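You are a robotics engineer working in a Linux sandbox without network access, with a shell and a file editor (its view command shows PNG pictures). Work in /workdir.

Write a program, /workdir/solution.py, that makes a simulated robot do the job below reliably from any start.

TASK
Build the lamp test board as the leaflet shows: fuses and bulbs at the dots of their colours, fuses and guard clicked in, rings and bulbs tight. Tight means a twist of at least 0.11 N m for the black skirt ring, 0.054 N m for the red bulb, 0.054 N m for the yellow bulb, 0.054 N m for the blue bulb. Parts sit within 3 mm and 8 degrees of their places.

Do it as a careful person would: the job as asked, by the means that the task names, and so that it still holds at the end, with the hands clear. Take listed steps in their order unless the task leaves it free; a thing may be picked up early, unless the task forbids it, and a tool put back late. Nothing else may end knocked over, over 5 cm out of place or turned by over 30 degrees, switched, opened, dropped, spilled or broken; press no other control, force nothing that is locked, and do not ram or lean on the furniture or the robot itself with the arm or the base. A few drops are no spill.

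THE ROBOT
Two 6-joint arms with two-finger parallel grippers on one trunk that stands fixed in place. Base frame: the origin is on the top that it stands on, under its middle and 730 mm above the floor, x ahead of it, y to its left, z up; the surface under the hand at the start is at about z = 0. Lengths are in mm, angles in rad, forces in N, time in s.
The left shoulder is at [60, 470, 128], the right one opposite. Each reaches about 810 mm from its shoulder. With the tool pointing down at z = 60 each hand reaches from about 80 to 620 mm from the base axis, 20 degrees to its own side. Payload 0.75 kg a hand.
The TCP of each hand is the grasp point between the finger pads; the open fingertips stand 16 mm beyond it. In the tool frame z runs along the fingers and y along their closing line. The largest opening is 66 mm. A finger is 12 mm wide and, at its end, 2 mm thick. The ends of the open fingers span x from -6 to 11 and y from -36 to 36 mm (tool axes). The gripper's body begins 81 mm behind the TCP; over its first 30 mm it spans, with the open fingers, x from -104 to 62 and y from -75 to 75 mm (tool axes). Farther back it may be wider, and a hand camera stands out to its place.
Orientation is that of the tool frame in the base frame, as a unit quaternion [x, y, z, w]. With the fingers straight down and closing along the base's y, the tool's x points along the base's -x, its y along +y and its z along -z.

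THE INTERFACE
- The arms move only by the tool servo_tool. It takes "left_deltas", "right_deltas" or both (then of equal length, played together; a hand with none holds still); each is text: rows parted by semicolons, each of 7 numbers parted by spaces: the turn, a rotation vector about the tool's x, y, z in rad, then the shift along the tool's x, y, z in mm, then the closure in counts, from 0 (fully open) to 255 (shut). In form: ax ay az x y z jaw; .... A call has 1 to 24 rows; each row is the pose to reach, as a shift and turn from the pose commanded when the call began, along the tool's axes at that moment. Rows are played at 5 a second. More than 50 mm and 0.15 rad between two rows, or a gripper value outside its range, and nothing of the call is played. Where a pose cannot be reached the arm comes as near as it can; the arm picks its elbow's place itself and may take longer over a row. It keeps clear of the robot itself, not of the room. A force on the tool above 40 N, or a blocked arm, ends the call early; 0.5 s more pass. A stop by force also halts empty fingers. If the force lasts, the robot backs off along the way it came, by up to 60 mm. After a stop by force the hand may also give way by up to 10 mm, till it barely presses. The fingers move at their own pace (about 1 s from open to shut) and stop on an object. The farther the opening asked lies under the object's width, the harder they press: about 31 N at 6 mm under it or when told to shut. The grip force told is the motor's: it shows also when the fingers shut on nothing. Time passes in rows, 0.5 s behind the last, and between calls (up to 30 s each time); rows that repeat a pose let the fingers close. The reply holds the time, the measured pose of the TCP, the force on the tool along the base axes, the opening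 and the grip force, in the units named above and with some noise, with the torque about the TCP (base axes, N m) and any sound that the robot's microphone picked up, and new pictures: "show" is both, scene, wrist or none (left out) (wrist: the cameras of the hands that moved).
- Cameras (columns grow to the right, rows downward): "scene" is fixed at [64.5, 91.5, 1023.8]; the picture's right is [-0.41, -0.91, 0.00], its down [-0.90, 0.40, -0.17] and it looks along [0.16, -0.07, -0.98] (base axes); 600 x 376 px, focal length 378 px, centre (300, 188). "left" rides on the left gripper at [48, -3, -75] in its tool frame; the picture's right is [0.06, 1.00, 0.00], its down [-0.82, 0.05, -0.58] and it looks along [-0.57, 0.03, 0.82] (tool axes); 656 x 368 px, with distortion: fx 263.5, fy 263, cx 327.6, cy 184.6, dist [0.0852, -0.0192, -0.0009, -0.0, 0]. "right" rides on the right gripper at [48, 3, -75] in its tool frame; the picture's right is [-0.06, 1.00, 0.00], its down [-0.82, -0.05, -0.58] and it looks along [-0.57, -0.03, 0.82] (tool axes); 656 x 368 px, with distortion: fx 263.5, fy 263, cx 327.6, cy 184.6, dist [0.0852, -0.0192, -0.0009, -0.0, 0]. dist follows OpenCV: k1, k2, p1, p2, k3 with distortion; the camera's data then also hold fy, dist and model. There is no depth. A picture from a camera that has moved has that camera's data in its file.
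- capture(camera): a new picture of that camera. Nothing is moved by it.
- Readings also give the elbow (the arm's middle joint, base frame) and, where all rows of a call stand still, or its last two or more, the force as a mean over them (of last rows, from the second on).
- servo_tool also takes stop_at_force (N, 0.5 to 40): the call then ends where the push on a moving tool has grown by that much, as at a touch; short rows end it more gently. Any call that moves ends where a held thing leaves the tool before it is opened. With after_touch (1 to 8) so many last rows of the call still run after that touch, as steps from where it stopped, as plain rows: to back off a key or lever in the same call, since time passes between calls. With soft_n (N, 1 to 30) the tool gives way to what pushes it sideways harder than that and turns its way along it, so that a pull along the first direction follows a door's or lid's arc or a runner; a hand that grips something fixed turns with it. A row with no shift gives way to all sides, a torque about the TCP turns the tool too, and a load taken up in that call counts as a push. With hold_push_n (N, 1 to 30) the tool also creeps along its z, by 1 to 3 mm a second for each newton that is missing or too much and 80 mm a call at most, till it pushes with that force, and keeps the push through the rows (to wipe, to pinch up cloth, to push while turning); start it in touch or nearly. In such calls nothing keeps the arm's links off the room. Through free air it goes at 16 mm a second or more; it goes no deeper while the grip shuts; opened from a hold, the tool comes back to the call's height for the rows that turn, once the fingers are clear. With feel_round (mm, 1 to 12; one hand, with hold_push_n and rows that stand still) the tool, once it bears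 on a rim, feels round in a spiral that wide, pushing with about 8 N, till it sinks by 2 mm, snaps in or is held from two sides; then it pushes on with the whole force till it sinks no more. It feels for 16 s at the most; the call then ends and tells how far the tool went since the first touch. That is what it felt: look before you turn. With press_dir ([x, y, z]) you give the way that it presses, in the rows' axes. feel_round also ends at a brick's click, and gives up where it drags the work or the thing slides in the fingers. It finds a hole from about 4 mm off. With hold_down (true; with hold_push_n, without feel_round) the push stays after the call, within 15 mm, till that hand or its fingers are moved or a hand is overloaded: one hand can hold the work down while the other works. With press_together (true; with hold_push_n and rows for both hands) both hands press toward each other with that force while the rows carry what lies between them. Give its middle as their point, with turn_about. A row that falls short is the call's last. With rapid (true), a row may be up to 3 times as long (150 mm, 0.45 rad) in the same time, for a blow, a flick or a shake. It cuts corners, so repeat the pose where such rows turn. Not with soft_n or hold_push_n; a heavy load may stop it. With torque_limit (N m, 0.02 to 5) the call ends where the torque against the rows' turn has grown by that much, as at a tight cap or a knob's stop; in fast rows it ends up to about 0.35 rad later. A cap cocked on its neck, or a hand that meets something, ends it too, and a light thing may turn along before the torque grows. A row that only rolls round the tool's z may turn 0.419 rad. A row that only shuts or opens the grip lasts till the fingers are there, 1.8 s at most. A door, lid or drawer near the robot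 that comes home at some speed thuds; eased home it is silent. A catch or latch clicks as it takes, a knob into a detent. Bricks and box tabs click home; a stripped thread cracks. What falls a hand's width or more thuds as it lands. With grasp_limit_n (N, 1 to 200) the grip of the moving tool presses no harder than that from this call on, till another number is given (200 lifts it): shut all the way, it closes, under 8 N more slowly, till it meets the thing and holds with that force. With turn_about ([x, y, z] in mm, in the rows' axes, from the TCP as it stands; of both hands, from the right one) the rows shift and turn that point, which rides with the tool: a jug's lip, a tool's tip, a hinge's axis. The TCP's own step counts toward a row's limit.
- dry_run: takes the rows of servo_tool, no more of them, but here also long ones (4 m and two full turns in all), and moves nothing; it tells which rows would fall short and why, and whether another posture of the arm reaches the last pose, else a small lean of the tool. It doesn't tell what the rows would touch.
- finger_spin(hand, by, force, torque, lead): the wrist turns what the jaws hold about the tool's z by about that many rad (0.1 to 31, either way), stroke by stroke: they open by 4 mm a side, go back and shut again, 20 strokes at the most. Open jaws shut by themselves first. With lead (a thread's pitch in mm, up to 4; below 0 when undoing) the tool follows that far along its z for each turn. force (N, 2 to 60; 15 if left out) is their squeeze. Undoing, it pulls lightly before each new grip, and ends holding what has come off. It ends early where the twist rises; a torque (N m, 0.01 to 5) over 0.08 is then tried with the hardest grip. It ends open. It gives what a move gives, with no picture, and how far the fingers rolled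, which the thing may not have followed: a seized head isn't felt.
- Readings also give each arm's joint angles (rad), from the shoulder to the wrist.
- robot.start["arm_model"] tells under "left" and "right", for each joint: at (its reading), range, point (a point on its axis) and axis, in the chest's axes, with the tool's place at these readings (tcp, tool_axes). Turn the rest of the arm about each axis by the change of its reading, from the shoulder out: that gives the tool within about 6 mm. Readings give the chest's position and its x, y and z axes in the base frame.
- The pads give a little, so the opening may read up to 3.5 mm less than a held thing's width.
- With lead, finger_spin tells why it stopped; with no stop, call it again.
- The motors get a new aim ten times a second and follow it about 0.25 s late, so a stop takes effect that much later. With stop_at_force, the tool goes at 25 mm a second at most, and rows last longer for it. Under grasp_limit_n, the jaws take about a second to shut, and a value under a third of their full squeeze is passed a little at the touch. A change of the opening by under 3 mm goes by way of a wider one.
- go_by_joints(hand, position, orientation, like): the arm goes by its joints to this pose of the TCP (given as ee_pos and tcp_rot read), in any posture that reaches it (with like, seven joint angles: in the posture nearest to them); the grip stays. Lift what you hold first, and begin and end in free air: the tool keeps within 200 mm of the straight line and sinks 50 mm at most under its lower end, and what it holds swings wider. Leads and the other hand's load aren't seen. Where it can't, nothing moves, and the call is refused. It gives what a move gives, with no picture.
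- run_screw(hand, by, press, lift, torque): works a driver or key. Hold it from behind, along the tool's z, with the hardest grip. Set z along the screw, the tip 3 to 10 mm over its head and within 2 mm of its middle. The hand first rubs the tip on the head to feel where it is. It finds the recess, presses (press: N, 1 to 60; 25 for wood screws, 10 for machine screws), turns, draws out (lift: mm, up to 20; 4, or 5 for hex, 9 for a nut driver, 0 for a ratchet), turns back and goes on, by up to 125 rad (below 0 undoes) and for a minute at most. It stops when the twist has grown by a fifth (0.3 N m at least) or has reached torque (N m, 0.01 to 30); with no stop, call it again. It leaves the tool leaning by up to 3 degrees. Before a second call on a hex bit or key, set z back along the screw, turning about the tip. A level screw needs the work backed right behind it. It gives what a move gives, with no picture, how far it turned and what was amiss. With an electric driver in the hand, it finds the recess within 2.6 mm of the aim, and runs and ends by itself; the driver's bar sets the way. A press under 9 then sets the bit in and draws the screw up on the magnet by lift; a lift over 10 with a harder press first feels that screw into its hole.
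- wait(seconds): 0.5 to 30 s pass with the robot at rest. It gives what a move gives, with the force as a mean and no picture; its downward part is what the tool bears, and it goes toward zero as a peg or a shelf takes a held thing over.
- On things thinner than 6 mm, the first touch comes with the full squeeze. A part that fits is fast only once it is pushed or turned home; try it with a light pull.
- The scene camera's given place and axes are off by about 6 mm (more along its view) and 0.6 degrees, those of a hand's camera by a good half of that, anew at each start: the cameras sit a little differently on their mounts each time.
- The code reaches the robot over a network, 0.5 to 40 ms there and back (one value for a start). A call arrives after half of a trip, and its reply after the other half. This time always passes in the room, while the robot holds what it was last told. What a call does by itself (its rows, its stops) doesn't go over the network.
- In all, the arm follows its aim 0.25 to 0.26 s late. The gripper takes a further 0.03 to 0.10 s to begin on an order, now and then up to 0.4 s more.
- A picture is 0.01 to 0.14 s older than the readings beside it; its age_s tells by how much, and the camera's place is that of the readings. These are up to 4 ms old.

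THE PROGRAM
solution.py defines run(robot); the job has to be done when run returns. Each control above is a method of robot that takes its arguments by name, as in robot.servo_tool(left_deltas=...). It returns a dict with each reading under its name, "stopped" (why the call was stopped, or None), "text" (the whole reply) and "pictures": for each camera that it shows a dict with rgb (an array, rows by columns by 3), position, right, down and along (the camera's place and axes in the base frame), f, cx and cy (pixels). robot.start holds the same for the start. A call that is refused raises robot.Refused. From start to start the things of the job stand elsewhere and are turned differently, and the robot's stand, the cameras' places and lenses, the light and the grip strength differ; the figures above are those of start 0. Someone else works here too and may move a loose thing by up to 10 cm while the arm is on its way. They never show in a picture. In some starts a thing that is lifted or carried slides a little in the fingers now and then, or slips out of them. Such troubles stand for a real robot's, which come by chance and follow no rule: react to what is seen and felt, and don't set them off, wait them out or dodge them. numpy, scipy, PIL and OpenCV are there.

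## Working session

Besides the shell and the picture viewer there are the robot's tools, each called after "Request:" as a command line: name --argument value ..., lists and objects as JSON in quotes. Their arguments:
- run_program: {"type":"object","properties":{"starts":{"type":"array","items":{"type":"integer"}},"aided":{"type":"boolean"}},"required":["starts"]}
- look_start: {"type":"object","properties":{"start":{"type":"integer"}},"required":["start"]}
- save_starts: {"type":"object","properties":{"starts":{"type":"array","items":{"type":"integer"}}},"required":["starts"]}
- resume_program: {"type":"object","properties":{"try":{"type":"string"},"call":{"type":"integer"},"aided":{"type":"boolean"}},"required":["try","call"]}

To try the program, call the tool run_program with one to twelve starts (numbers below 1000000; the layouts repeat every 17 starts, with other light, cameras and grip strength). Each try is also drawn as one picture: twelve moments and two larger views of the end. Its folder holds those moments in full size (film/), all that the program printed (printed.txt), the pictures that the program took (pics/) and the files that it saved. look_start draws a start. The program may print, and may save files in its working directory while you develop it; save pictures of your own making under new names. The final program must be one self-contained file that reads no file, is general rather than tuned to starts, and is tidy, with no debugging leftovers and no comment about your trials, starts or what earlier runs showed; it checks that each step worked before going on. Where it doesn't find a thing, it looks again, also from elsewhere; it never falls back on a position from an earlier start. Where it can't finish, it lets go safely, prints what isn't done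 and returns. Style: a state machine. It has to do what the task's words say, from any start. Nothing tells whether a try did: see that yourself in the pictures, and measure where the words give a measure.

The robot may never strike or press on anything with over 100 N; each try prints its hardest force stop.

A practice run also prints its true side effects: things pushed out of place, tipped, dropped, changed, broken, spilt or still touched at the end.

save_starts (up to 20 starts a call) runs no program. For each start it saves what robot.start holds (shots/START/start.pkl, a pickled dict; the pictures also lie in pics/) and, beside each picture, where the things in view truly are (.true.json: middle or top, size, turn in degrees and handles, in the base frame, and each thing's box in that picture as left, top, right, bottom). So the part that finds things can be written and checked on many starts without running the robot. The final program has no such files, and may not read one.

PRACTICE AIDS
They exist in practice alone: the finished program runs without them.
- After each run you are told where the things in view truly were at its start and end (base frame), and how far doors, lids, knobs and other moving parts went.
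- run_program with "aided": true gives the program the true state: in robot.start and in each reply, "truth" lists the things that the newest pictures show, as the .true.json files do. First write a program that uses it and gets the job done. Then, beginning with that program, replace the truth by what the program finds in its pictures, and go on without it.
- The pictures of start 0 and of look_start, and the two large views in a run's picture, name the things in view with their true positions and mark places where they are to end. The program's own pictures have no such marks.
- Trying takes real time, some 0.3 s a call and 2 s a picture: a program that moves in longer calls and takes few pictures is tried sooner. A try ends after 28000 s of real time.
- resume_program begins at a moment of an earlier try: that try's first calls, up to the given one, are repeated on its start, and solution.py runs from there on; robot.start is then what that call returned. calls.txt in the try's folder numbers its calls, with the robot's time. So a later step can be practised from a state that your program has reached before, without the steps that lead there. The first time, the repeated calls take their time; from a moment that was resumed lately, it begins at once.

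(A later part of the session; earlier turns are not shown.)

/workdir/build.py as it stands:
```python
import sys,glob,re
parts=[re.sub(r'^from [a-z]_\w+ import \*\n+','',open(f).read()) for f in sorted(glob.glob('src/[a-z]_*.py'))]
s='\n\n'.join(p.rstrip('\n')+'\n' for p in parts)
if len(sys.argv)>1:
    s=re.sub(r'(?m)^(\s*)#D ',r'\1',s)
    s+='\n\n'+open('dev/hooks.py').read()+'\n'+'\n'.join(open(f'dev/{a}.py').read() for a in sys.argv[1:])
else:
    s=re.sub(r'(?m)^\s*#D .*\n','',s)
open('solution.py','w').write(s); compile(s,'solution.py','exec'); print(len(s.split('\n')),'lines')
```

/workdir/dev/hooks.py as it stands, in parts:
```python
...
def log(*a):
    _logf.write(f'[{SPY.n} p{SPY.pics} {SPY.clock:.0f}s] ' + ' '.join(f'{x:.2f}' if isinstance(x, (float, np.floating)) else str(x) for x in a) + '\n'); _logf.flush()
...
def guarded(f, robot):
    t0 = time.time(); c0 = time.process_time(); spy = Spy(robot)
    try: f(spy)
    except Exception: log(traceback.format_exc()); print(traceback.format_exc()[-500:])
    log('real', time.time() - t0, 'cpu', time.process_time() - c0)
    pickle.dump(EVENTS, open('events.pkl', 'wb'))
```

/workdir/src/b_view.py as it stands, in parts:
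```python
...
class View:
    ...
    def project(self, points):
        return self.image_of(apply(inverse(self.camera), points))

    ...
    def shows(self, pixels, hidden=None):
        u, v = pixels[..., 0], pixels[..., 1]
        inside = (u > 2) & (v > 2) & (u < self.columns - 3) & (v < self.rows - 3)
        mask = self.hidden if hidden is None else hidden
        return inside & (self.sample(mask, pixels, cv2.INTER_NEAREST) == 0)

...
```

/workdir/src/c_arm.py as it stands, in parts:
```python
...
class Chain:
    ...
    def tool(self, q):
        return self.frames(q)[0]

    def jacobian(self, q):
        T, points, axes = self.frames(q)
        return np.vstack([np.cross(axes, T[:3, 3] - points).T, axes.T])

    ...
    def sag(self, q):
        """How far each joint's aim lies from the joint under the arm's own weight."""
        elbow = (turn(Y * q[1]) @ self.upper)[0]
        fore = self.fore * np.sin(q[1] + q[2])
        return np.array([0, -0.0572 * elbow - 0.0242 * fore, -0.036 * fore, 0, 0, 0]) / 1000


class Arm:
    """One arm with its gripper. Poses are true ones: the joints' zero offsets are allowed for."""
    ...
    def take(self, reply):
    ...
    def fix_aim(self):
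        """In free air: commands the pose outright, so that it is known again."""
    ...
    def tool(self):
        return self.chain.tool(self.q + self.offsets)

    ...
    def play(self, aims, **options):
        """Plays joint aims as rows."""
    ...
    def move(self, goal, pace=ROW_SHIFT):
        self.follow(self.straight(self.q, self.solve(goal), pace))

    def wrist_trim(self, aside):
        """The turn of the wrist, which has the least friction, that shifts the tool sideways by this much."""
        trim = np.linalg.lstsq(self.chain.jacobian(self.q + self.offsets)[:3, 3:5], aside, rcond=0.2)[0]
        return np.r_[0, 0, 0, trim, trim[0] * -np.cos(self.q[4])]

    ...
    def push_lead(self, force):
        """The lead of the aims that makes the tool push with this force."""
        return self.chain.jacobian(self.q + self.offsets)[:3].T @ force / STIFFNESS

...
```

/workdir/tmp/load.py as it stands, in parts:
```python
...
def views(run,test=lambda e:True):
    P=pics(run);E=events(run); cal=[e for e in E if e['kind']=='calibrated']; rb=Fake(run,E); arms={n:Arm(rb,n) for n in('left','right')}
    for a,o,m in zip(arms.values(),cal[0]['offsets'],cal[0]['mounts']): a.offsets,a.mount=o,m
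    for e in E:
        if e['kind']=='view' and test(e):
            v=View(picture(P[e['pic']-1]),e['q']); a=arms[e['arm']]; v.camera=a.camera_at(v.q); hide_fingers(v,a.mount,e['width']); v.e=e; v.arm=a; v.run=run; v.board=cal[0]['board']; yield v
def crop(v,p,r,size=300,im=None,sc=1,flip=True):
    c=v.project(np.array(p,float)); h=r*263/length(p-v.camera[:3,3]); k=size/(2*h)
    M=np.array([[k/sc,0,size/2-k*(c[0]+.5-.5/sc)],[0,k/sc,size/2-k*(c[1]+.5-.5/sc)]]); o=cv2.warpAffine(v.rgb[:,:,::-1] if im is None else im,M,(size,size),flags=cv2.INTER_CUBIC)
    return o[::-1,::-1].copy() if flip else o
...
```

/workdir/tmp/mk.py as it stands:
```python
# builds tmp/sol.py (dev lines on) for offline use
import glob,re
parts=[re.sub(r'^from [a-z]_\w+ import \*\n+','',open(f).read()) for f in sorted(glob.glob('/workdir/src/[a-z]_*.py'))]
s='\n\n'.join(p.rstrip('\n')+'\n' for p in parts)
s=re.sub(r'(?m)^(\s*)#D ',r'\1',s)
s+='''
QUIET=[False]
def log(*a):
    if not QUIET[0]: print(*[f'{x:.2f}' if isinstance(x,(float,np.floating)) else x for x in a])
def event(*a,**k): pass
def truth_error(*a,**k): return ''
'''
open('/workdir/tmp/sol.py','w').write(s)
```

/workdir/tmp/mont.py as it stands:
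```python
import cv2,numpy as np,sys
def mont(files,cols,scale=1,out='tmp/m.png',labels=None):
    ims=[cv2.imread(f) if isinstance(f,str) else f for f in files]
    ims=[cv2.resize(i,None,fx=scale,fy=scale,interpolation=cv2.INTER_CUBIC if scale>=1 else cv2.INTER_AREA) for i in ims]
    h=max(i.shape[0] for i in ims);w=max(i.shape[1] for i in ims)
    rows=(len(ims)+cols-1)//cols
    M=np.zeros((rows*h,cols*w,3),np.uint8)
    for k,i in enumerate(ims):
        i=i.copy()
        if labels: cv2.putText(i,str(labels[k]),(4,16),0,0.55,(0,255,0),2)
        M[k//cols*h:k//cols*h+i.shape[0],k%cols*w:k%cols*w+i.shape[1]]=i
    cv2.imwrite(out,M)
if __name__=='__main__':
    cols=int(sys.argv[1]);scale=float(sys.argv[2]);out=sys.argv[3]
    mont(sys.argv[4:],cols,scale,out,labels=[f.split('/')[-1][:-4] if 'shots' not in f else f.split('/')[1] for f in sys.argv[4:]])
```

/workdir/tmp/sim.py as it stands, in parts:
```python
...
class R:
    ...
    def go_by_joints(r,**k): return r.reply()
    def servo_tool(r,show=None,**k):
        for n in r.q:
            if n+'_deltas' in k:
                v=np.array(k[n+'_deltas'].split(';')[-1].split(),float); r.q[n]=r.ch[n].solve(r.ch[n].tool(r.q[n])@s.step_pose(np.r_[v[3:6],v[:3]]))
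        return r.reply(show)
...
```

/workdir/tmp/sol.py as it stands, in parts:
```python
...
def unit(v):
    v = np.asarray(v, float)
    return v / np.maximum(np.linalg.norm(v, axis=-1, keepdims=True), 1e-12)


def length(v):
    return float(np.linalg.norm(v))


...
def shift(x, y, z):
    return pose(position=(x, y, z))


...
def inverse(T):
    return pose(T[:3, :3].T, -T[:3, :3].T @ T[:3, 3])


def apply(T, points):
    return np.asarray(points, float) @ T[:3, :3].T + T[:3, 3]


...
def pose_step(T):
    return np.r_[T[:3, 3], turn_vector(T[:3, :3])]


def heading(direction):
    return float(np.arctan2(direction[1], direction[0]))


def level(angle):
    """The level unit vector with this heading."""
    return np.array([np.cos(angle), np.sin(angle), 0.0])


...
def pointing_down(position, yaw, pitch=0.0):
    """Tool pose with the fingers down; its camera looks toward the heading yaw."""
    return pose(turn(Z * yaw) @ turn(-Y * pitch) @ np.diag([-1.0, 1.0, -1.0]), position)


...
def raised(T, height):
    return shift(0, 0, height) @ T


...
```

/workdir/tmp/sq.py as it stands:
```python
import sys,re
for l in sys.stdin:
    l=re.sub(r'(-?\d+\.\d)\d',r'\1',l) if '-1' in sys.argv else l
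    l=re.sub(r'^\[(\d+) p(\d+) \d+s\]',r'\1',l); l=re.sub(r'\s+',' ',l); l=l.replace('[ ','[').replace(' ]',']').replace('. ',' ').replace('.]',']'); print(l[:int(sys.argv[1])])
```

```bash
cd /workdir && cat > dev/t5.py <<'EOF'
def gbj(a,aim):
    T=a.chain.tool(aim)
    r=SPY.go_by_joints(hand=a.name,position=T[:3,3].tolist(),like=np.insert(aim,2,0).tolist(),orientation=Rotation.from_matrix(T[:3,:3]).as_quat().tolist())
    a.take(r); a.aim=aim
def main(robot):
    a=Arm(robot,'right'); b=Arm(robot,'left'); b.move(pointing_down([330,380,240],0)); a.fix_aim()
    np.set_printoptions(precision=1)
    T=pointing_down([300,-60,130],0); a.move(T); a.play([a.q+a.chain.sag(a.q)]*10)
    gbj(a,a.q+a.chain.sag(a.q)); log(SPY.last['text'])
    for j,s in ((0,1.5),(3,1.5),(4,1.5),(1,3),(2,3)):
        q0=a.q; out=[]; p0=a.tool[:3,3]; J=a.chain.jacobian(a.q)[:3,j]; out2=[]; out3=[]
        for d in [s]*7+[-s]*14+[s]*7:
            gbj(a,a.aim+np.eye(6)[j]*d/1000); out.append((a.q-q0)[j]*1e3); e=a.tool[:3,3]-p0; out2.append(e@J/(J@J)*1e3); out3.append(length(e-J*(e@J)/(J@J)))
        log(j+1,' '.join('%.0f'%v for v in out)); log('  tip',' '.join('%.1f'%v for v in out2)); log('  off',' '.join('%.1f'%v for v in out3))
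def run(robot): guarded(main,robot)
EOF
python3 build.py t5
```

```text
1432 lines
```

Request:
run_program --starts '[1]' --aided true

```text
start 1: the program ran to its end; ended at 110 s after 145 calls; force stops 0; side effects: none; picture: runs/010_start1/film.png
truly, at the start (base frame, mm): wooden lamp base middle [313.0, 111.0, 17.0], turned -92.0 degrees; cream holder foot middle [65.0, 220.0, 12.0], turned -9.0 degrees; brass lamp shell middle [110.0, 14.0, 13.0], turned 120.0 degrees; cream holder foot middle [149.0, 148.0, 12.0], turned -139.0 degrees; brass lamp shell middle [346.0, -82.0, 13.0], turned -23.0 degrees; cream holder foot middle [344.0, 338.0, 12.0], turned 54.0 degrees; brass lamp shell middle [465.0, -209.0, 13.0], turned -158.0 degrees; black skirt ring middle [243.0, -95.0, 14.0], turned -177.0 degrees; red bulb middle [442.0, 168.0, 41.0], turned -89.0 degrees; red fuse middle [420.0, -68.0, 14.0], turned -87.0 degrees; black skirt ring middle [327.0, -173.0, 14.0], turned -87.0 degrees; yellow bulb middle [444.0, 108.0, 41.0], turned -89.0 degrees; yellow fuse middle [414.0, 32.0, 14.0], turned -87.0 degrees; black skirt ring middle [440.0, -141.0, 14.0], turned -83.0 degrees; blue bulb middle [463.0, 353.0, 37.0], turned -170.0 degrees; blue fuse middle [417.0, -18.0, 14.0], turned -87.0 degrees
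truly, at the end (base frame, mm): wooden lamp base middle [313.0, 111.0, 17.0], turned -92.0 degrees; cream holder foot middle [65.0, 220.0, 12.0], turned -9.0 degrees; brass lamp shell middle [110.0, 14.0, 13.0], turned 120.0 degrees; cream holder foot middle [149.0, 148.0, 12.0], turned -139.0 degrees; brass lamp shell middle [346.0, -82.0, 13.0], turned -23.0 degrees; cream holder foot middle [344.0, 338.0, 12.0], turned 54.0 degrees; brass lamp shell middle [465.0, -209.0, 13.0], turned -158.0 degrees; black skirt ring middle [243.0, -95.0, 14.0], turned -177.0 degrees; red bulb middle [442.0, 168.0, 41.0], turned -89.0 degrees; red fuse middle [420.0, -68.0, 14.0], turned -87.0 degrees; black skirt ring middle [327.0, -173.0, 14.0], turned -87.0 degrees; yellow bulb middle [444.0, 108.0, 41.0], turned -89.0 degrees; yellow fuse middle [414.0, 32.0, 14.0], turned -87.0 degrees; black skirt ring middle [440.0, -141.0, 14.0], turned -83.0 degrees; blue bulb middle [463.0, 353.0, 37.0], turned -170.0 degrees; blue fuse middle [417.0, -18.0, 14.0], turned -87.0 degrees
```

```bash
cd /workdir && python3 tmp/sq.py 250 < runs/010_start1/log.txt
```

```text
5 clock: 8.7 
left_ee_pos: [329.0, 380.1, 238.6] 
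left_tcp_rot: [0.0, 1.0, 0.0, 0.0] 
left_ft_force: [3.4, -1.9, 1.2] 
left_torque: [0.01, -0.11, 0.08] 
left_width: 66.1 
left_grip_force: 0.0 
left_joint angles: [0.323, -0.25, 0.0, 1.805, 0.0, 1.588, 0.323] 
left_elbow: [44.1, 475.0, 433.1] 
right_ee_pos: [300.2, -59.9, 129.4] 
right_tcp_rot: [-0.002, 1.0, -0.001, -0.001] 
right_ft_force: [-1.9, -4.0, -0.8] 
right_torque: [0.05, -0.08, -0.02] 
right_width: 66.1 
right_grip_force: 0.1 
right_joint angles: [1.04, 0.433, 0.0, 1.295, 0.002, 1.417, 1.037] 
right_elbow: [150.9, -314.9, 376.0] 
chest position: [0.1, 0.0, 128.1] 
chest axes: [[1.0, 0.0, 0.0], [0.0, 1.0, 0.0], [0.0, 0.0, 1.0]] 
33 1 0 0 0 0 0 3 3 3 3 3 3 4 3 4 4 3 2 -3 -4 -4 -6 -7 -7 -7 -6 -6 -6 -4 
33 tip 0.4 0.4 0.5 0.5 0.8 3.2 3.6 3.9 3.9 3.9 3.9 4.0 3.9 4.3 4.2 2.9 1.7 -2.1 -2.2 -2.6 -4.8 -5.0 -5.0 -5.9 -5.9 -5.9 -5.8 -3.6 
33 off 0.3 0.3 0.2 0.8 0.9 0.8 0.7 0.8 0.8 0.8 0.8 0.8 0.8 1.7 1.9 1.8 1.8 0.2 0.1 0.2 0.6 0.7 0.9 0.6 0.6 0.6 0.6 0.6 
61 4 0 -0 7 7 7 7 7 7 7 7 7 7 6 6 6 5 -5 -6 -6 -6 -6 -6 -6 -5 -5 -5 0 1 
61 tip 0.0 -0.4 7.5 7.5 7.7 7.7 8.2 8.2 8.4 8.9 8.9 8.9 6.8 6.8 6.8 6.9 -3.8 -3.9 -3.8 -3.7 -3.7 -3.7 -3.4 -3.3 -3.3 -3.1 3.4 3.7 
61 off 0.0 0.1 0.3 0.3 0.3 0.3 0.4 0.4 0.4 0.4 0.4 0.4 0.3 0.4 0.4 0.4 0.5 0.4 0.4 0.4 0.4 0.4 0.3 0.4 0.4 0.4 0.4 0.5 
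89 5 0 -0 -1 6 6 6 6 6 6 6 6 7 8 5 5 5 2 2 -1 -1 -1 -1 -1 -5 -5 -5 -6 -7 
89 tip 0.0 0.2 0.4 6.6 6.6 6.6 6.6 6.6 6.6 6.6 6.6 7.0 7.7 4.2 3.8 3.8 1.2 0.9 -3.0 -3.6 -4.0 -4.1 -4.5 -7.4 -7.4 -7.1 -6.3 -5.7 
89 off 0.0 0.1 0.1 0.3 0.3 0.3 0.3 0.3 0.3 0.3 0.3 0.4 0.4 0.4 0.4 0.5 0.7 0.7 0.7 0.7 0.8 0.8 0.9 1.1 1.1 1.0 1.0 0.9 
117 2 0 1 1 4 5 9 10 11 11 11 11 11 11 11 11 11 7 4 3 -1 -5 -10 -10 -9 -9 -10 -8 -6 
117 tip -0.4 -0.5 -0.5 3.4 3.8 8.4 9.0 10.4 10.2 10.0 10.0 10.0 9.8 9.7 9.5 9.2 5.6 1.9 1.2 -2.3 -7.5 -11.1 -11.1 -10.9 -10.9 -11.1 -9.0 -7.6 
117 off 2.3 1.8 1.3 1.2 1.3 1.2 0.9 1.1 1.8 2.1 1.5 1.5 1.7 0.8 0.8 1.4 1.3 1.2 1.5 2.2 1.0 0.8 0.6 1.7 1.5 0.8 1.8 1.8 
145 3 0 0 5 9 11 15 18 19 19 18 18 15 11 8 5 4 -5 -7 -7 -16 -16 -17 -17 -16 -15 -8 -8 -7 
145 tip -1.4 -0.9 3.3 6.9 9.2 13.2 16.6 17.4 17.4 17.8 17.1 14.9 11.9 8.1 5.3 4.4 -3.2 -4.4 -5.7 -12.9 -13.9 -14.6 -16.0 -13.4 -13.7 -7.9 -5.8 -5.7 
145 off 0.6 0.5 0.9 1.1 0.9 1.1 1.0 0.7 0.7 0.7 1.1 0.6 0.7 0.7 0.4 0.7 0.6 0.5 0.7 0.4 1.0 1.1 1.8 0.9 1.2 1.9 1.5 1.6 
145 real 89.45 cpu 0.40 
```

```bash
cd /workdir && cat > dev/t5.py <<'EOF'
E6=np.eye(6)
def miss_of(a,goal):
    J=a.chain.jacobian(a.q+a.offsets)[:3,1]; m=a.tool[:3,3]-goal[:3,3]; return m-J*m[2]/J[2], m[2], J[2]
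def rt(a,goal,raw=False):
    m,z,_=miss_of(a,goal)
    if raw: m=a.tool[:3,3]-goal[:3,3]
    h=heading(goal[:3,3]-a.chain.shoulder); return np.array([m@level(h),m@level(h+np.pi/2),z,1000*pose_step(inverse(a.tool)@goal)[5]])
def settle(a,goal,kick,within=.35):
    for k in range(8):
        m,z,J=miss_of(a,goal); tw=pose_step(inverse(a.tool)@goal)[5]*a.chain.sense
        if k and length(m)<within and abs(tw)<.008: break
        aim=a.aim+.8*(a.wrist_trim(-m)+tw*E6[5])
        if k==0: aim[:3]=(a.q+a.chain.sag(a.q))[:3]
        a.play([aim+kick,aim,aim])
    return k
def drop(a,goal,rows,lead=.012):
    m,z,J=miss_of(a,goal); aim=a.aim.copy(); aim[1]=a.q[1]+a.chain.sag(a.q)[1]+lead-z/J
    a.play(list(np.linspace(a.aim,aim,rows+1)[1:]))
def main(robot):
    arms=[Arm(robot,'right'),Arm(robot,'left')]; rng=np.random.default_rng(0); R={}
    for a,b in (arms,arms[::-1]):
        b.move(pointing_down([330,b.side*380,240],0)); a.jaw=20; a.move(pointing_down([310,80,160],0)); a.fix_aim()
        for n in range(7):
            for v in range(5):
                goal=pointing_down([rng.uniform(260,350),rng.uniform(-10,70) if a.side<0 else rng.uniform(0,200),64],rng.uniform(-1.5,1.5)-a.side,0)
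                a.move(raised(goal,50)); a.move(raised(goal,25)); k=0; s=np.zeros(4)
                if v==0:
                    a.move(goal,25); R.setdefault('direct',[]).append(np.r_[rt(a,goal,True),0,s])
                    for r in range(3):
                        m,z,J=miss_of(a,goal); aim=a.aim+a.wrist_trim(-m)*(1 if r==0 else .7)
                        if r==0: aim[:3]=(a.q+a.chain.sag(a.q))[:3]
                        aim[1]=a.q[1]+a.chain.sag(a.q)[1]-.012+(5-z)/J; a.play([aim]); s=rt(a,goal); drop(a,goal,3); R.setdefault(f'again{r}',[]).append(np.r_[rt(a,goal),0,s])
                    continue
                J=a.chain.jacobian(a.q+a.offsets)[:3,1]
                a.move(shift(*(J*5/J[2]))@goal,25)
                k=settle(a,goal,[0,.04*E6[5],.04*E6[5],-.008*E6[1],.04*E6[5]-.008*E6[1]][v]); s=rt(a,goal)
                drop(a,goal,[0,1,6,3,3][v]); R.setdefault(f'v{v}',[]).append(np.r_[rt(a,goal),k,s])
    for k,v in R.items():
        v=np.array(v); log(k,'mean',v.mean(0),'sd',v.std(0),'lat',np.sort(np.hypot(v[:,0],v[:,1])).round(1))
def run(robot): guarded(main,robot)
EOF
python3 build.py t5
```

```text
1457 lines
```

Request:
run_program --starts '[1]' --aided true

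```text
start 1: the program ran to its end; ended at 889 s after 663 calls; force stops 0; side effects: none; picture: runs/011_start1/film.png
truly, at the start (base frame, mm): wooden lamp base middle [313.0, 111.0, 17.0], turned -92.0 degrees; cream holder foot middle [65.0, 220.0, 12.0], turned -9.0 degrees; brass lamp shell middle [110.0, 14.0, 13.0], turned 120.0 degrees; cream holder foot middle [149.0, 148.0, 12.0], turned -139.0 degrees; brass lamp shell middle [346.0, -82.0, 13.0], turned -23.0 degrees; cream holder foot middle [344.0, 338.0, 12.0], turned 54.0 degrees; brass lamp shell middle [465.0, -209.0, 13.0], turned -158.0 degrees; black skirt ring middle [243.0, -95.0, 14.0], turned -177.0 degrees; red bulb middle [442.0, 168.0, 41.0], turned -89.0 degrees; red fuse middle [420.0, -68.0, 14.0], turned -87.0 degrees; black skirt ring middle [327.0, -173.0, 14.0], turned -87.0 degrees; yellow bulb middle [444.0, 108.0, 41.0], turned -89.0 degrees; yellow fuse middle [414.0, 32.0, 14.0], turned -87.0 degrees; black skirt ring middle [440.0, -141.0, 14.0], turned -83.0 degrees; blue bulb middle [463.0, 353.0, 37.0], turned -170.0 degrees; blue fuse middle [417.0, -18.0, 14.0], turned -87.0 degrees
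truly, at the end (base frame, mm): wooden lamp base middle [313.0, 111.0, 17.0], turned -92.0 degrees; cream holder foot middle [65.0, 220.0, 12.0], turned -9.0 degrees; brass lamp shell middle [110.0, 14.0, 13.0], turned 120.0 degrees; cream holder foot middle [149.0, 148.0, 12.0], turned -139.0 degrees; brass lamp shell middle [346.0, -82.0, 13.0], turned -23.0 degrees; cream holder foot middle [344.0, 338.0, 12.0], turned 54.0 degrees; brass lamp shell middle [465.0, -209.0, 13.0], turned -158.0 degrees; black skirt ring middle [243.0, -95.0, 14.0], turned -177.0 degrees; red bulb middle [442.0, 168.0, 41.0], turned -89.0 degrees; red fuse middle [420.0, -68.0, 14.0], turned -87.0 degrees; black skirt ring middle [327.0, -173.0, 14.0], turned -87.0 degrees; yellow bulb middle [444.0, 108.0, 41.0], turned -89.0 degrees; yellow fuse middle [414.0, 32.0, 14.0], turned -87.0 degrees; black skirt ring middle [440.0, -141.0, 14.0], turned -83.0 degrees; blue bulb middle [463.0, 353.0, 37.0], turned -170.0 degrees; blue fuse middle [417.0, -18.0, 14.0], turned -87.0 degrees
```

```bash
cd /workdir && python3 tmp/sq.py 280 < runs/011_start1/log.txt
```

```text
663 direct mean [-0.5 -0.17 -0.37 0.14 0 0 0 0 0] sd [2.62 0.47 2.09 1.75 0 0 0 0 0] lat [0.5 0.6 0.6 0.6 0.7 0.7 0.7 0.9 0.9 1 1.2 1.4 1.6 9.6] 
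663 again0 mean [-0.53 0.15 -1.12 -1.5 0 -1.25 -0.03 2.18 -1.26] sd [3.95 0.55 3.03 3.82 0 4 0.49 1.41 3.2] lat [0.4 0.5 0.5 0.6 0.7 0.7 0.8 1.4 1.5 1.5 1.7 2 2.2 14.4] 
663 again1 mean [-0.35 -0.1 -0.57 -1.25 0 -0.97 -0.13 3.69 -1.58] sd [1.63 0.36 1.35 3.69 0 1.49 0.51 5.38 3.72] lat [0.1 0.1 0.3 0.3 0.4 0.7 0.8 1 1.1 1.2 1.3 1.6 2.2 5.1] 
663 again2 mean [0.11 0.07 -0.39 -1.36 0 -0.23 -0.13 4.1 -1.3] sd [0.74 0.32 1.55 3.48 0 0.63 0.38 6.08 3.59] lat [0.3 0.3 0.3 0.4 0.4 0.5 0.5 0.6 0.6 0.8 0.9 1.2 1.3 1.7] 
663 v1 mean [-0.02 0.02 -0.03 -0.73 5.14 0.07 -0.03 4.77 -1.85] sd [0.68 0.41 1.46 3.72 1.96 0.53 0.22 1.97 2.95] lat [0.2 0.3 0.3 0.4 0.5 0.5 0.6 0.6 0.8 0.9 0.9 1.2 1.3 1.4] 
663 v2 mean [0.06 0.08 -1.34 -0.43 4.29 0.11 0.22 6.02 0.2] sd [0.72 0.33 2.13 4.54 2.28 0.47 0.41 2.15 3.12] lat [0.2 0.3 0.4 0.5 0.5 0.6 0.6 0.8 0.9 0.9 1 1 1.1 1.3] 
663 v3 mean [-0.21 0.05 -1.61 0.92 5.14 -0.12 -0.09 5.33 0.78] sd [0.7 0.31 1.68 1.49 1.96 0.36 0.23 2.17 1.62] lat [0.1 0.2 0.5 0.5 0.6 0.6 0.7 0.8 0.8 0.9 0.9 1.1 1.1 1.4] 
663 v4 mean [0.03 0.11 -1.98 0.19 5.14 0.09 0.1 3.93 0.1] sd [0.72 0.45 2.86 4.58 1.96 0.39 0.3 3.54 2.32] lat [0.2 0.2 0.2 0.3 0.3 0.5 0.5 0.5 0.5 0.6 1 1.4 1.5 1.8] 
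663 real 657.97 cpu 3.72 
```

```bash
cd /workdir
for s in 3 4 13; do echo == $s; grep -E "PLAN .* fuse|PLAN .* guard|held|snap|heard|press (12|16|20|25)" runs/009_start$s/log.txt | python3 tmp/sq.py 150 -1 | sed -E 's/ sd \[.*\] handle/ h/; s/ w .* F / F/; s/ lead.*//' | awk '/PLAN (red|yellow|blue) fuse/{p=1} p{print}' | head -32 | cut -c1-90; done
```

```text
== 3
57 PLAN red fuse 1.5 right True [423.3 -61.2 12.8 3.5 -3.3 93.7] [250.8 142.3 29 -5.5 -5.2
71 held 0.8 0.9 59 [0.1 -0.0 -0] [0.0 0.1 0.2] h [2.5 0.0 9.8] 
80 press 12 miss [-0.3 -1.6 4.5] F[4.4, 14.9, 9.0] [-0.1, -0.0, -0.0]
81 > servo_tool heard: snap 
81 press 16 miss [-0.3 -1.9 4.0] F[6.1, 18.9, 12.7] [-0.1, 0.0, -0.0]
82 press 20 miss [-0.2 -1.9 4.0] F[4.6, 14.9, 15.0] [-0.0, 0.0, -0.0]
83 press 25 miss [-0.1 -2.0 4.0] F[0.4, -1.2, 14.1] [0.4, -0.1, -0.0]
84 held 0.7 0.8 59 [0.0 -0.0 -0.0] [-0.0 0 -0.1] h [2.5 0.0 9.8] 
88 PLAN yellow fuse 0.0 left True [406.2 36.6 14.6 -1 -1.1 -82.9] [248.1 92.4 29 -0 -0 -93
101 held 0.8 0.8 66 [1.2 -0.2 -1.5] [0 2 0.1] h [4.1 -0.1 6.7] 
109 press 12 miss [0.0 0.5 4.7] F[-2.9, 2.3, 17.3] [0.0, -0.0, 0.1]
110 press 16 miss [0.2 0.6 4.6] F[1.2, -2.5, 18.9] [0.1, 0.1, 0.1]
111 > servo_tool heard: snap 
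111 press 20 miss [-0.0 1.0 2.9] F[-0.2, -3.0, 21.7] [0.2, 0.0, 0.1]
112 press 25 miss [-0.1 0.9 2.6] F[-1.4, 0.8, 24.9] [-0.0, -0.0, 0.0]
113 held 0.9 0.9 66 [-0.0 0.0 -1.2] [-0 0.9 -0.4] h [4.0 -0.0 5.4] 
117 PLAN blue fuse 0.0 right True [417.4 -14.3 10.8 -7.7 -3.6 96.9] [245.4 42.5 29 0 0 86.
131 held 0.9 0.9 64 [1.5 0.2 -0.6] [0 0.2 0.4] h [4.7 0 6.9] 
145 press 12 miss [0.0 2.3 6.0] F[-2.7, -5.8, 13.7] [0.2, 0.0, -0.2]
146 press 16 miss [0.0 2.0 5.1] F[-1.3, -3.3, 18.2] [0.1, 0.0, -0.1]
147 press 20 miss [0.1 1.5 3.6] F[-1.9, -1.2, 20.1] [0.1, 0.1, -0.0]
148 press 25 miss [0.1 1.3 3.4] F[1.0, 4.3, 25.9] [-0.0, 0.2, -0.1]
149 held 0.7 0.8 69 [1.6 0.1 -3.7] [0.0 -2.7 0.4] h [6.3 0.1 3.2] 
153 PLAN clear guard 1.0 right True [485.2 -41.2 -0.6 0.2 -0.2 -90.3] [248.1 92.4 18 -0 -0
164 held 0.7 0.9 113 [-0.9 0.3 -0.4] [0.3 -0.0 0.1] h [2.3 -0.0 6.2] 
175 press 12 miss [-1.0 -2.1 1.6] F[-0.1, -1.2, 4.7] [0.2, -0.0, 0.0]
176 press 16 miss [-0.9 -2.0 1.4] F[4.0, 10.4, 11.5] [0.0, 0.0, 0.0]
177 press 20 miss [-0.9 -1.9 1.2] F[2.0, 1.7, 12.9] [0.2, -0.0, -0.0]
178 press 25 miss [-0.8 -1.8 0.9] F[1.3, 4.7, 16.0] [0.0, 0.1, 0.0]
179 held 0.6 1.0 113 [-0.2 0.0 -0.1] [-0.0 0.4 -0.0] h [2.1 -0.0 6.1] 
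196 held 0.9 0.9 98 [0.1 -0.1 0.5] [0.3 -0 -0.2] h [2.9 0.1 9.5] 
204 held 0.9 0.9 99 [0.0 0.0 0.0] [-0.1 0.2 -0.0] h [2.9 0.1 9.5] 
== 4
57 PLAN red fuse 0.7 left True [404 -65.2 11 -8.9 -1.6 83.8] [265.9 116.5 29 -0 -0 -90.6] 
70 held 0.9 0.9 66 [-0.2 -0.3 -2.1] [0.0 -2.3 -0.1] h [3.2 -0.0 8.3] 
86 press 12 miss [0.3 -1.4 3.2] F[0.6, -0.3, 20.1] [0.3, 0.0, 0.0]
87 press 16 miss [0.2 -1.4 2.6] F[1.7, 0.0, 22.0] [0.2, 0.0, 0.0]
88 press 20 miss [0.2 -1.2 2.1] F[-1.4, 4.1, 25.6] [0.1, -0.0, 0.0]
89 press 25 miss [0.1 -1.2 2.0] F[3.3, -0.4, 31.6] [0.3, 0.0, -0.1]
90 held 0.9 0.9 55 [0.7 0.0 -2.0] [-0.0 -4.4 0.2] h [3.9 -0.0 6.2] 
94 PLAN yellow fuse 0.0 left True [404.9 35.1 15.3 -0.7 -0.7 -92.7] [265.4 66.5 29 -0 -0 -
102 held 0.9 0.9 64 [-0.7 0.4 -2.6] [0 0.1 0] h [2.0 -0.0 9.8] 
117 press 12 miss [0.1 -0.7 3.4] F[1.8, -3.9, 17.7] [0.1, 0.1, 0.1]
118 press 16 miss [0.1 -0.5 3.1] F[-0.8, 0.1, 18.8] [-0.0, 0.0, 0.1]
119 press 20 miss [0.2 -0.3 2.8] F[-0.8, 0.0, 21.1] [-0.2, -0.0, 0.1]
120 > servo_tool heard: snap 
120 press 25 miss [-0.0 0 -0.0] F[0.3, -1.8, 23.3] [-0.0, -0.0, 0.1]
121 held 0.8 0.8 64 [-0.4 0.0 -2.6] [-0 -1.1 0.2] h [1.6 -0.0 7.1] 
125 PLAN blue fuse 0.0 right True [407.3 -16.6 10.2 1.1 -1.2 82.8] [265 16.5 29 0 0 89.4] 
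136 held 0.8 0.8 68 [-0.4 0.4 -0.0] [-0 0 0.1] h [2.7 -0 8.1] 
147 press 12 miss [0.2 0.4 3.0] F[-0.9, -0.8, 14.5] [-0.1, -0.0, -0.0]
148 > servo_tool heard: snap 
148 press 16 miss [0.3 0.2 1.5] F[0.6, 4.9, 19.6] [-0.1, 0.0, -0.0]
149 press 20 miss [0.3 0.2 0.7] F[-0.4, 2.6, 21.1] [-0.1, -0.0, -0.0]
150 press 25 miss [0.3 0.3 0.6] F[-2.7, -5.6, 23.8] [0.0, -0.2, -0.0]
151 held 0.9 0.9 69 [-0.2 0.0 -1.1] [-0 0.0 -0.0] h [2.4 0.0 7.0] 
155 PLAN clear guard 0.5 right True [490.9 -71.6 -0.3 -0.2 -0.2 99.5] [265.4 66.5 18 0 0 8
166 held 0.9 0.9 129 [-1.4 -0.4 2.3] [0.0 2.8 -0.1] h [-18.2 -0.0 10.1] 
177 press 12 miss [-0.0 -1.0 5.4] F[-2.1, -3.2, 3.1] [0.3, -0.1, -0.1]
178 press 16 miss [-0.7 -1.7 1.4] F[2.9, 8.5, 5.4] [0.1, 0.1, -0.0]
179 press 20 miss [-0.7 -1.6 1.1] F[1.3, 4.5, 8.1] [0.0, 0.0, -0.0]
180 press 25 miss [-0.8 -1.6 1.0] F[-3.1, -1.6, 12.4] [0.0, -0.1, -0.1]
181 held 0.5 0.9 128 [0.2 -0.0 -0.9] [-0.2 -1.6 0.1] h [-17.8 -0.0 9.1] 
198 held 0.9 0.9 105 [-0.1 -0.1 0.8] [0.5 0.0 0.3] h [2.5 0.0 5.7] 
211 held 0.9 0.9 105 [0.0 -0.0 0.0] [0.0 0.1 0.0] h [2.5 0.0 5.7] 
== 13
176 PLAN red fuse 0.5 right True [271.6 -110.9 14.3 0.5 -0.5 87.6] [121.2 117.5 29 0 0 83.
189 held 0.9 0.9 63 [0.6 0.4 -0.6] [0.0 1.0 0.1] h [3.7 0.1 11.3] 
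197 press 12 miss [-0.1 -0.3 6.2] F[1.7, 11.2, 8.8] [0.0, 0.1, -0.0]
198 > servo_tool heard: snap 
198 press 16 miss [-0.3 -2.1 3.2] F[1.5, 10.1, 10.4] [-0.1, 0.1, -0.0]
199 press 20 miss [-0.3 -2.3 2.7] F[1.4, 8.0, 13.6] [-0.1, 0.0, 0.0]
200 press 25 miss [-0.4 -2.3 2.8] F[1.1, -4.3, 15.2] [0.3, 0.1, 0.0]
201 held 0.7 0.7 62 [-0.2 -0.1 0.4] [-0 -0.6 -0.0] h [3.5 0.0 11.7] 
205 PLAN yellow fuse 0.0 right True [286.8 13.4 7.6 0.3 -0.4 78.8] [115.8 67.8 29 0 0 83.8
217 held 0.9 0.9 70 [-0.2 -0.0 0.5] [0 -0.3 0.8] h [2.9 0.0 12.3] 
226 > servo_tool heard: snap 
226 press 12 miss [-0.1 -0.2 2.6] F[0.5, 4.0, 12.9] [-0.1, -0.0, -0.1]
227 press 16 miss [-0.1 -0.2 2.3] F[0.0, -8.1, 15.4] [0.1, 0.1, -0.0]
228 press 20 miss [-0.1 -0.1 1.9] F[1.1, 6.8, 21.8] [-0.2, 0.1, -0.0]
229 press 25 miss [-0.1 -0.3 -1.0] F[1.3, 9.3, 22.7] [-0.1, 0.0, -0.1]
230 held 0.9 0.9 67 [-0.3 -0.0 -3.3] [0 -0.4 0.1] h [2.6 0.0 9.0] 
234 PLAN blue fuse 0.0 right True [271 -62.3 11.4 -2.7 3.2 80.9] [110.4 18.1 29 0 0 83.8] 
237 PLAN blue fuse 0.0 left True [260.6 -59.1 13.7 0.1 0.1 -88.3] [110.4 18.1 29 -0 -0 -96
255 held 0.7 0.9 66 [0.5 -0.4 -0.6] [-0 1.2 -0.5] h [3.5 -0.0 5.9] 
265 press 12 miss [-0.0 -1.6 5.1] F[-1.0, -4.5, 17.8] [0.1, 0.0, 0.0]
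266 press 16 miss [-0.0 -1.5 5.0] F[-1.3, 0.9, 17.5] [-0.1, -0.1, 0.0]
267 press 20 miss [-0.0 -1.4 4.9] F[-0.9, -2.5, 23.4] [0.1, 0.0, 0.0]
268 press 25 miss [-0.3 -1.5 3.5] F[-0.6, -4.8, 27.6] [0.0, -0.1, 0.0]
269 held 0.4 0.8 68 [-0.6 0.0 -1.5] [-0.0 -6.8 -0.2] h [2.9 -0 4.3] 
273 PLAN clear guard 0.1 right True [337 -33.2 -1.2 -0.2 -0.1 89.6] [115.8 67.8 18 0 0 83.
286 held 1.0 1.0 110 [-1.1 -0.1 0.7] [-0.0 -0.0 0.1] h [1.7 -0.0 5.6] 
300 press 12 miss [-0.0 -0.3 2.4] F[0.5, -3.6, 5.5] [0.0, -0.0, 0.0]
301 press 16 miss [-0.1 -0.1 2.2] F[1.4, 4.6, 11.8] [-0.2, 0.0, -0.0]
302 press 20 miss [-0.1 -0 1.9] F[0.1, -4.7, 13.6] [0.0, 0.2, 0.0]
303 press 25 miss [-0.3 0.5 1.0] F[1.7, 9.0, 18.9] [-0.3, 0.1, 0.0]
304 held 0.8 0.9 109 [0.0 -0.0 -0.1] [0 0.5 -0] h [1.7 -0.0 5.4] 
```

```bash
cd /workdir && cat > dev/t5.py <<'EOF'
E6=np.eye(6)
def main(robot):
    a=Arm(robot,'right'); b=Arm(robot,'left'); b.move(pointing_down([330,380,240],0)); a.fix_aim()
    np.set_printoptions(precision=1)
    T=pointing_down([300,-20,70],0); a.move(raised(T,60)); a.move(T); a.play([a.q+a.chain.sag(a.q)]*10)
    h=heading(T[:3,3]-a.chain.shoulder); p0=a.tool[:3,3]; q0=a.q
    z='0 0 0 0 0 0 0'
    for name,rows in (('zero',z),('j6 12',f'0 0 0.012 0 0 0 0;{z}'),('j6 40',f'0 0 0.04 0 0 0 0;{z}'),('j6 40x5',f'0 0 0.04 0 0 0 0;{z};'*4+f'0 0 0.04 0 0 0 0;{z}'),('j6 300',f'0 0 0.3 0 0 0 0;{z}'),('z 1',f'0 0 0 0 0 -1 0;{z}'),('z 3',f'0 0 0 0 0 -3 0;{z}'),('y 2',f'0 0 0 0 2 0 0;{z}')):
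        O=[]
        for k in range(14):
            r=SPY.servo_tool(right_deltas=rows+(';'+z)*4); a.take(r); e=a.tool[:3,3]-p0; F=np.array(r['right_ft_force'])
            O.append([e@level(h),e@level(h+np.pi/2),e[2],F@level(h),F[2],*((a.q-q0)*1000)[[1,2,4]]])
        log(name)
        for n,o in zip('r t z Fr Fz q2 q3 q5'.split(),np.array(O).T):
            if n in('r','t','Fr','Fz','q3'): log('  ',n,' '.join('%.1f'%v for v in o))
def run(robot): guarded(main,robot)
EOF
python3 build.py t5
```

```text
1433 lines
```

Request:
run_program --starts '[1]' --aided true

```text
start 1: the program ran to its end; ended at 222 s after 117 calls; force stops 0; side effects: none; picture: runs/012_start1/film.png
truly, at the start (base frame, mm): wooden lamp base middle [313.0, 111.0, 17.0], turned -92.0 degrees; cream holder foot middle [65.0, 220.0, 12.0], turned -9.0 degrees; brass lamp shell middle [110.0, 14.0, 13.0], turned 120.0 degrees; cream holder foot middle [149.0, 148.0, 12.0], turned -139.0 degrees; brass lamp shell middle [346.0, -82.0, 13.0], turned -23.0 degrees; cream holder foot middle [344.0, 338.0, 12.0], turned 54.0 degrees; brass lamp shell middle [465.0, -209.0, 13.0], turned -158.0 degrees; black skirt ring middle [243.0, -95.0, 14.0], turned -177.0 degrees; red bulb middle [442.0, 168.0, 41.0], turned -89.0 degrees; red fuse middle [420.0, -68.0, 14.0], turned -87.0 degrees; black skirt ring middle [327.0, -173.0, 14.0], turned -87.0 degrees; yellow bulb middle [444.0, 108.0, 41.0], turned -89.0 degrees; yellow fuse middle [414.0, 32.0, 14.0], turned -87.0 degrees; black skirt ring middle [440.0, -141.0, 14.0], turned -83.0 degrees; blue bulb middle [463.0, 353.0, 37.0], turned -170.0 degrees; blue fuse middle [417.0, -18.0, 14.0], turned -87.0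 degrees
truly, at the end (base frame, mm): wooden lamp base middle [313.0, 111.0, 17.0], turned -92.0 degrees; cream holder foot middle [65.0, 220.0, 12.0], turned -9.0 degrees; brass lamp shell middle [110.0, 14.0, 13.0], turned 120.0 degrees; cream holder foot middle [149.0, 148.0, 12.0], turned -139.0 degrees; brass lamp shell middle [346.0, -82.0, 13.0], turned -23.0 degrees; cream holder foot middle [344.0, 338.0, 12.0], turned 54.0 degrees; brass lamp shell middle [465.0, -209.0, 13.0], turned -158.0 degrees; black skirt ring middle [243.0, -95.0, 14.0], turned -177.0 degrees; red bulb middle [442.0, 168.0, 41.0], turned -89.0 degrees; red fuse middle [420.0, -68.0, 14.0], turned -87.0 degrees; black skirt ring middle [327.0, -173.0, 14.0], turned -87.0 degrees; yellow bulb middle [444.0, 108.0, 41.0], turned -89.0 degrees; yellow fuse middle [414.0, 32.0, 14.0], turned -87.0 degrees; black skirt ring middle [440.0, -141.0, 14.0], turned -83.0 degrees; blue bulb middle [463.0, 353.0, 37.0], turned -170.0 degrees; blue fuse middle [417.0, -18.0, 14.0], turned -87.0 degrees
```

```bash
cd /workdir && python3 tmp/sq.py 280 < runs/012_start1/log.txt | cut -d' ' -f2-
```

```text
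zero 
r -0.2 -0.4 -0.5 -0.5 -0.7 -0.8 -0.8 -0.9 -1.0 -1.0 -1.0 -1.1 -1.1 -1.1 
t -0.0 0.0 0.1 0.0 0.1 0.0 0.1 0.1 0.2 0.1 0.1 0.1 0.3 0.3 
Fr 9.5 8.1 8.4 8.2 7.8 5.8 5.6 4.7 3.8 4.8 3.8 4.0 3.7 2.5 
Fz 0.4 -0.1 0.4 0.3 -1.0 0.3 -0.7 -1.4 0.5 -0.5 0.0 -1.0 0.0 -0.7 
q3 0.6 1.7 2.0 2.2 2.4 3.3 3.4 4.0 4.1 4.3 4.3 5.1 5.3 5.3 
j6 12 
r -1.1 -0.9 -0.8 -0.7 -0.7 -0.5 -0.5 -0.4 -0.4 -0.3 -0.3 -0.3 -0.3 -0.2 
t 0.3 0.3 0.2 0.3 0.3 0.3 0.3 0.2 0.2 0.3 0.2 0.2 0.2 0.2 
Fr -0.5 -3.6 -3.4 -3.4 -3.4 -3.1 -2.0 -1.0 -1.6 -1.6 -1.8 -0.7 -0.4 -1.1 
Fz -0.6 -0.4 -0.2 -0.7 -0.9 -0.7 -0.7 -1.0 -0.4 0.0 -1.1 -0.3 -0.5 0.1 
q3 5.0 4.6 4.3 4.2 4.2 3.9 3.1 2.7 2.7 2.5 2.4 2.5 2.5 2.3 
j6 40 
r -1.0 -0.5 -0.7 -0.3 -0.3 0.8 -0.2 -0.6 -0.8 -0.1 0.5 -0.0 -0.1 0.2 
t 0.4 0.3 -0.2 0.6 -0.2 0.6 -0.0 -0.1 0.3 0.3 0.0 0.1 0.9 -0.3 
Fr -6.1 -4.7 -8.0 1.4 -1.1 3.9 2.1 3.0 -9.2 -2.4 4.0 -1.0 -4.5 1.6 
Fz -0.5 -0.9 -1.2 0.3 -0.4 1.3 0.1 1.0 -1.0 -0.4 0.4 0.6 0.3 0.0 
q3 1.8 1.2 0.6 0.9 -0.6 0.5 0.0 0.6 -0.5 -0.4 -0.4 -0.6 -0.4 -1.0 
j6 40x5 
r -0.9 -0.5 0.1 -0.4 -0.0 -0.3 0.4 0.0 -0.5 -0.5 -0.3 0.5 -0.3 0.2 
t 0.3 0.0 0.3 0.4 0.2 -0.1 0.3 0.2 0.6 0.2 0.2 0.0 -0.5 0.3 
Fr -1.4 -2.1 1.8 -2.5 -4.4 -4.2 -2.3 -5.0 -2.7 -4.8 -2.0 2.9 -3.3 3.7 
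Fz 0.3 -1.1 0.2 -0.7 -0.3 -0.8 -0.8 0.1 -0.2 -1.6 -0.2 -0.6 -0.8 0.8 
q3 -1.5 -1.0 -1.6 -1.4 -1.4 -1.5 -2.4 -2.3 -3.3 -3.0 -2.9 -3.0 -3.1 -2.1 
j6 300 
r -0.3 0.4 0.4 -0.2 -0.3 0.1 0.5 0.0 -0.2 -0.1 0.3 0.3 -0.4 -0.3 
t 0.1 0.2 0.3 0.2 0.0 0.3 0.4 0.4 0.2 0.3 0.5 0.6 0.2 0.1 
Fr -3.6 0.7 4.5 -4.8 -5.0 -3.5 3.8 1.6 -2.6 -2.9 -0.3 3.3 -4.6 -2.7 
Fz -1.9 -0.1 1.0 -0.5 -0.8 0.1 1.1 -0.2 -0.2 0.3 0.4 0.8 -0.2 1.5 
q3 -2.7 -3.2 -2.8 -3.1 -3.5 -2.9 -2.9 -2.7 -2.9 -3.1 -3.8 -3.1 -4.1 -4.3 
z 1 
r -0.3 -0.3 -0.4 -0.4 -0.3 -0.2 -0.1 -0.1 -0.1 -0.1 -0.1 -0.1 -0.2 -0.2 
t 0.0 0.0 0.1 0.1 0.2 0.1 0.2 0.2 0.2 0.2 0.2 -0.0 -0.0 -0.0 
Fr -0.3 -0.9 0.9 1.4 -3.9 -3.0 -2.7 1.9 1.7 1.5 1.3 -0.9 4.6 0.4 
Fz 0.4 0.4 -0.1 0.5 -0.4 -0.7 -0.8 -0.1 0.0 0.6 -0.2 0.2 0.4 -0.2 
q3 -4.3 -4.3 -4.7 -4.7 -4.9 -5.3 -5.5 -5.5 -5.5 -5.5 -5.5 -3.8 -3.6 -3.6 
z 3 
r -0.6 -0.6 -0.1 -0.6 -0.4 -0.2 0.2 -0.6 -0.6 -1.0 -0.6 -0.5 -0.5 0.4 
t -0.0 -0.1 -0.1 -0.0 -0.1 -0.1 -0.1 0.1 0.1 0.2 0.1 0.1 0.1 -0.0 
Fr -6.1 -5.3 0.9 -0.0 -3.9 0.8 7.5 -0.9 -2.6 -7.9 -5.0 -3.8 -3.6 2.3 
Fz -0.7 0.0 0.3 0.0 -0.4 1.0 2.0 0.0 -0.5 -0.1 -0.6 -1.3 0.4 0.6 
q3 -4.1 -4.3 -4.6 -4.2 -5.0 -4.8 -4.5 -4.2 -4.2 -5.7 -5.6 -7.5 -7.5 -7.9 
y 2 
r 0.4 0.5 0.0 0.0 0.5 0.5 0.5 0.5 0.3 0.4 0.3 0.2 0.1 0.7 
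t -0.0 -0.1 0.0 0.0 0.0 0.0 0.0 0.0 0.0 0.1 0.0 0.1 0.1 0.1 
Fr 0.3 4.2 1.4 2.6 3.1 -0.3 -0.5 1.8 -3.7 -4.3 4.4 0.6 0.8 4.6 
Fz 0.9 1.5 0.7 0.6 0.2 1.2 0.6 0.7 0.3 0.1 0.7 0.0 1.1 1.3 
q3 -7.9 -7.9 -8.1 -8.1 -8.1 -8.1 -7.8 -8.1 -7.8 -7.8 -8.7 -8.4 -8.2 -8.1 
real 137.68 cpu 0.29 
```

```bash
cd /workdir
cat > tmp/v.py <<'EOF'
from load import *
ims=[]
for run in ('runs/009_start4','runs/009_start3','runs/009_start13'):
  for v in views(run,lambda e:e['pic']>10):
    for i in range(3):
        p=apply(v.board,[(i-1)*50,-42,30]); d=v.camera[:3,3]-p; u=v.project(p)
        dl=v.board[:3,:3].T@unit(d)
        if v.shows(u) and 60<u[0]<600 and 50<u[1]<320 and length(d)<175: ims.append((length(d)-60*abs(dl[1]),crop(v,p,30,330),f"{run[-2:]} {v.e['pic']} {i}"))
ims.sort(key=lambda t:t[0]); print(len(ims)); ims=ims[:36:3]
mont([i[1] for i in ims],4,1,'tmp/a.png',[i[2] for i in ims])
EOF
rm -f tmp/a.png; python3 tmp/v.py
```

```text
89
```

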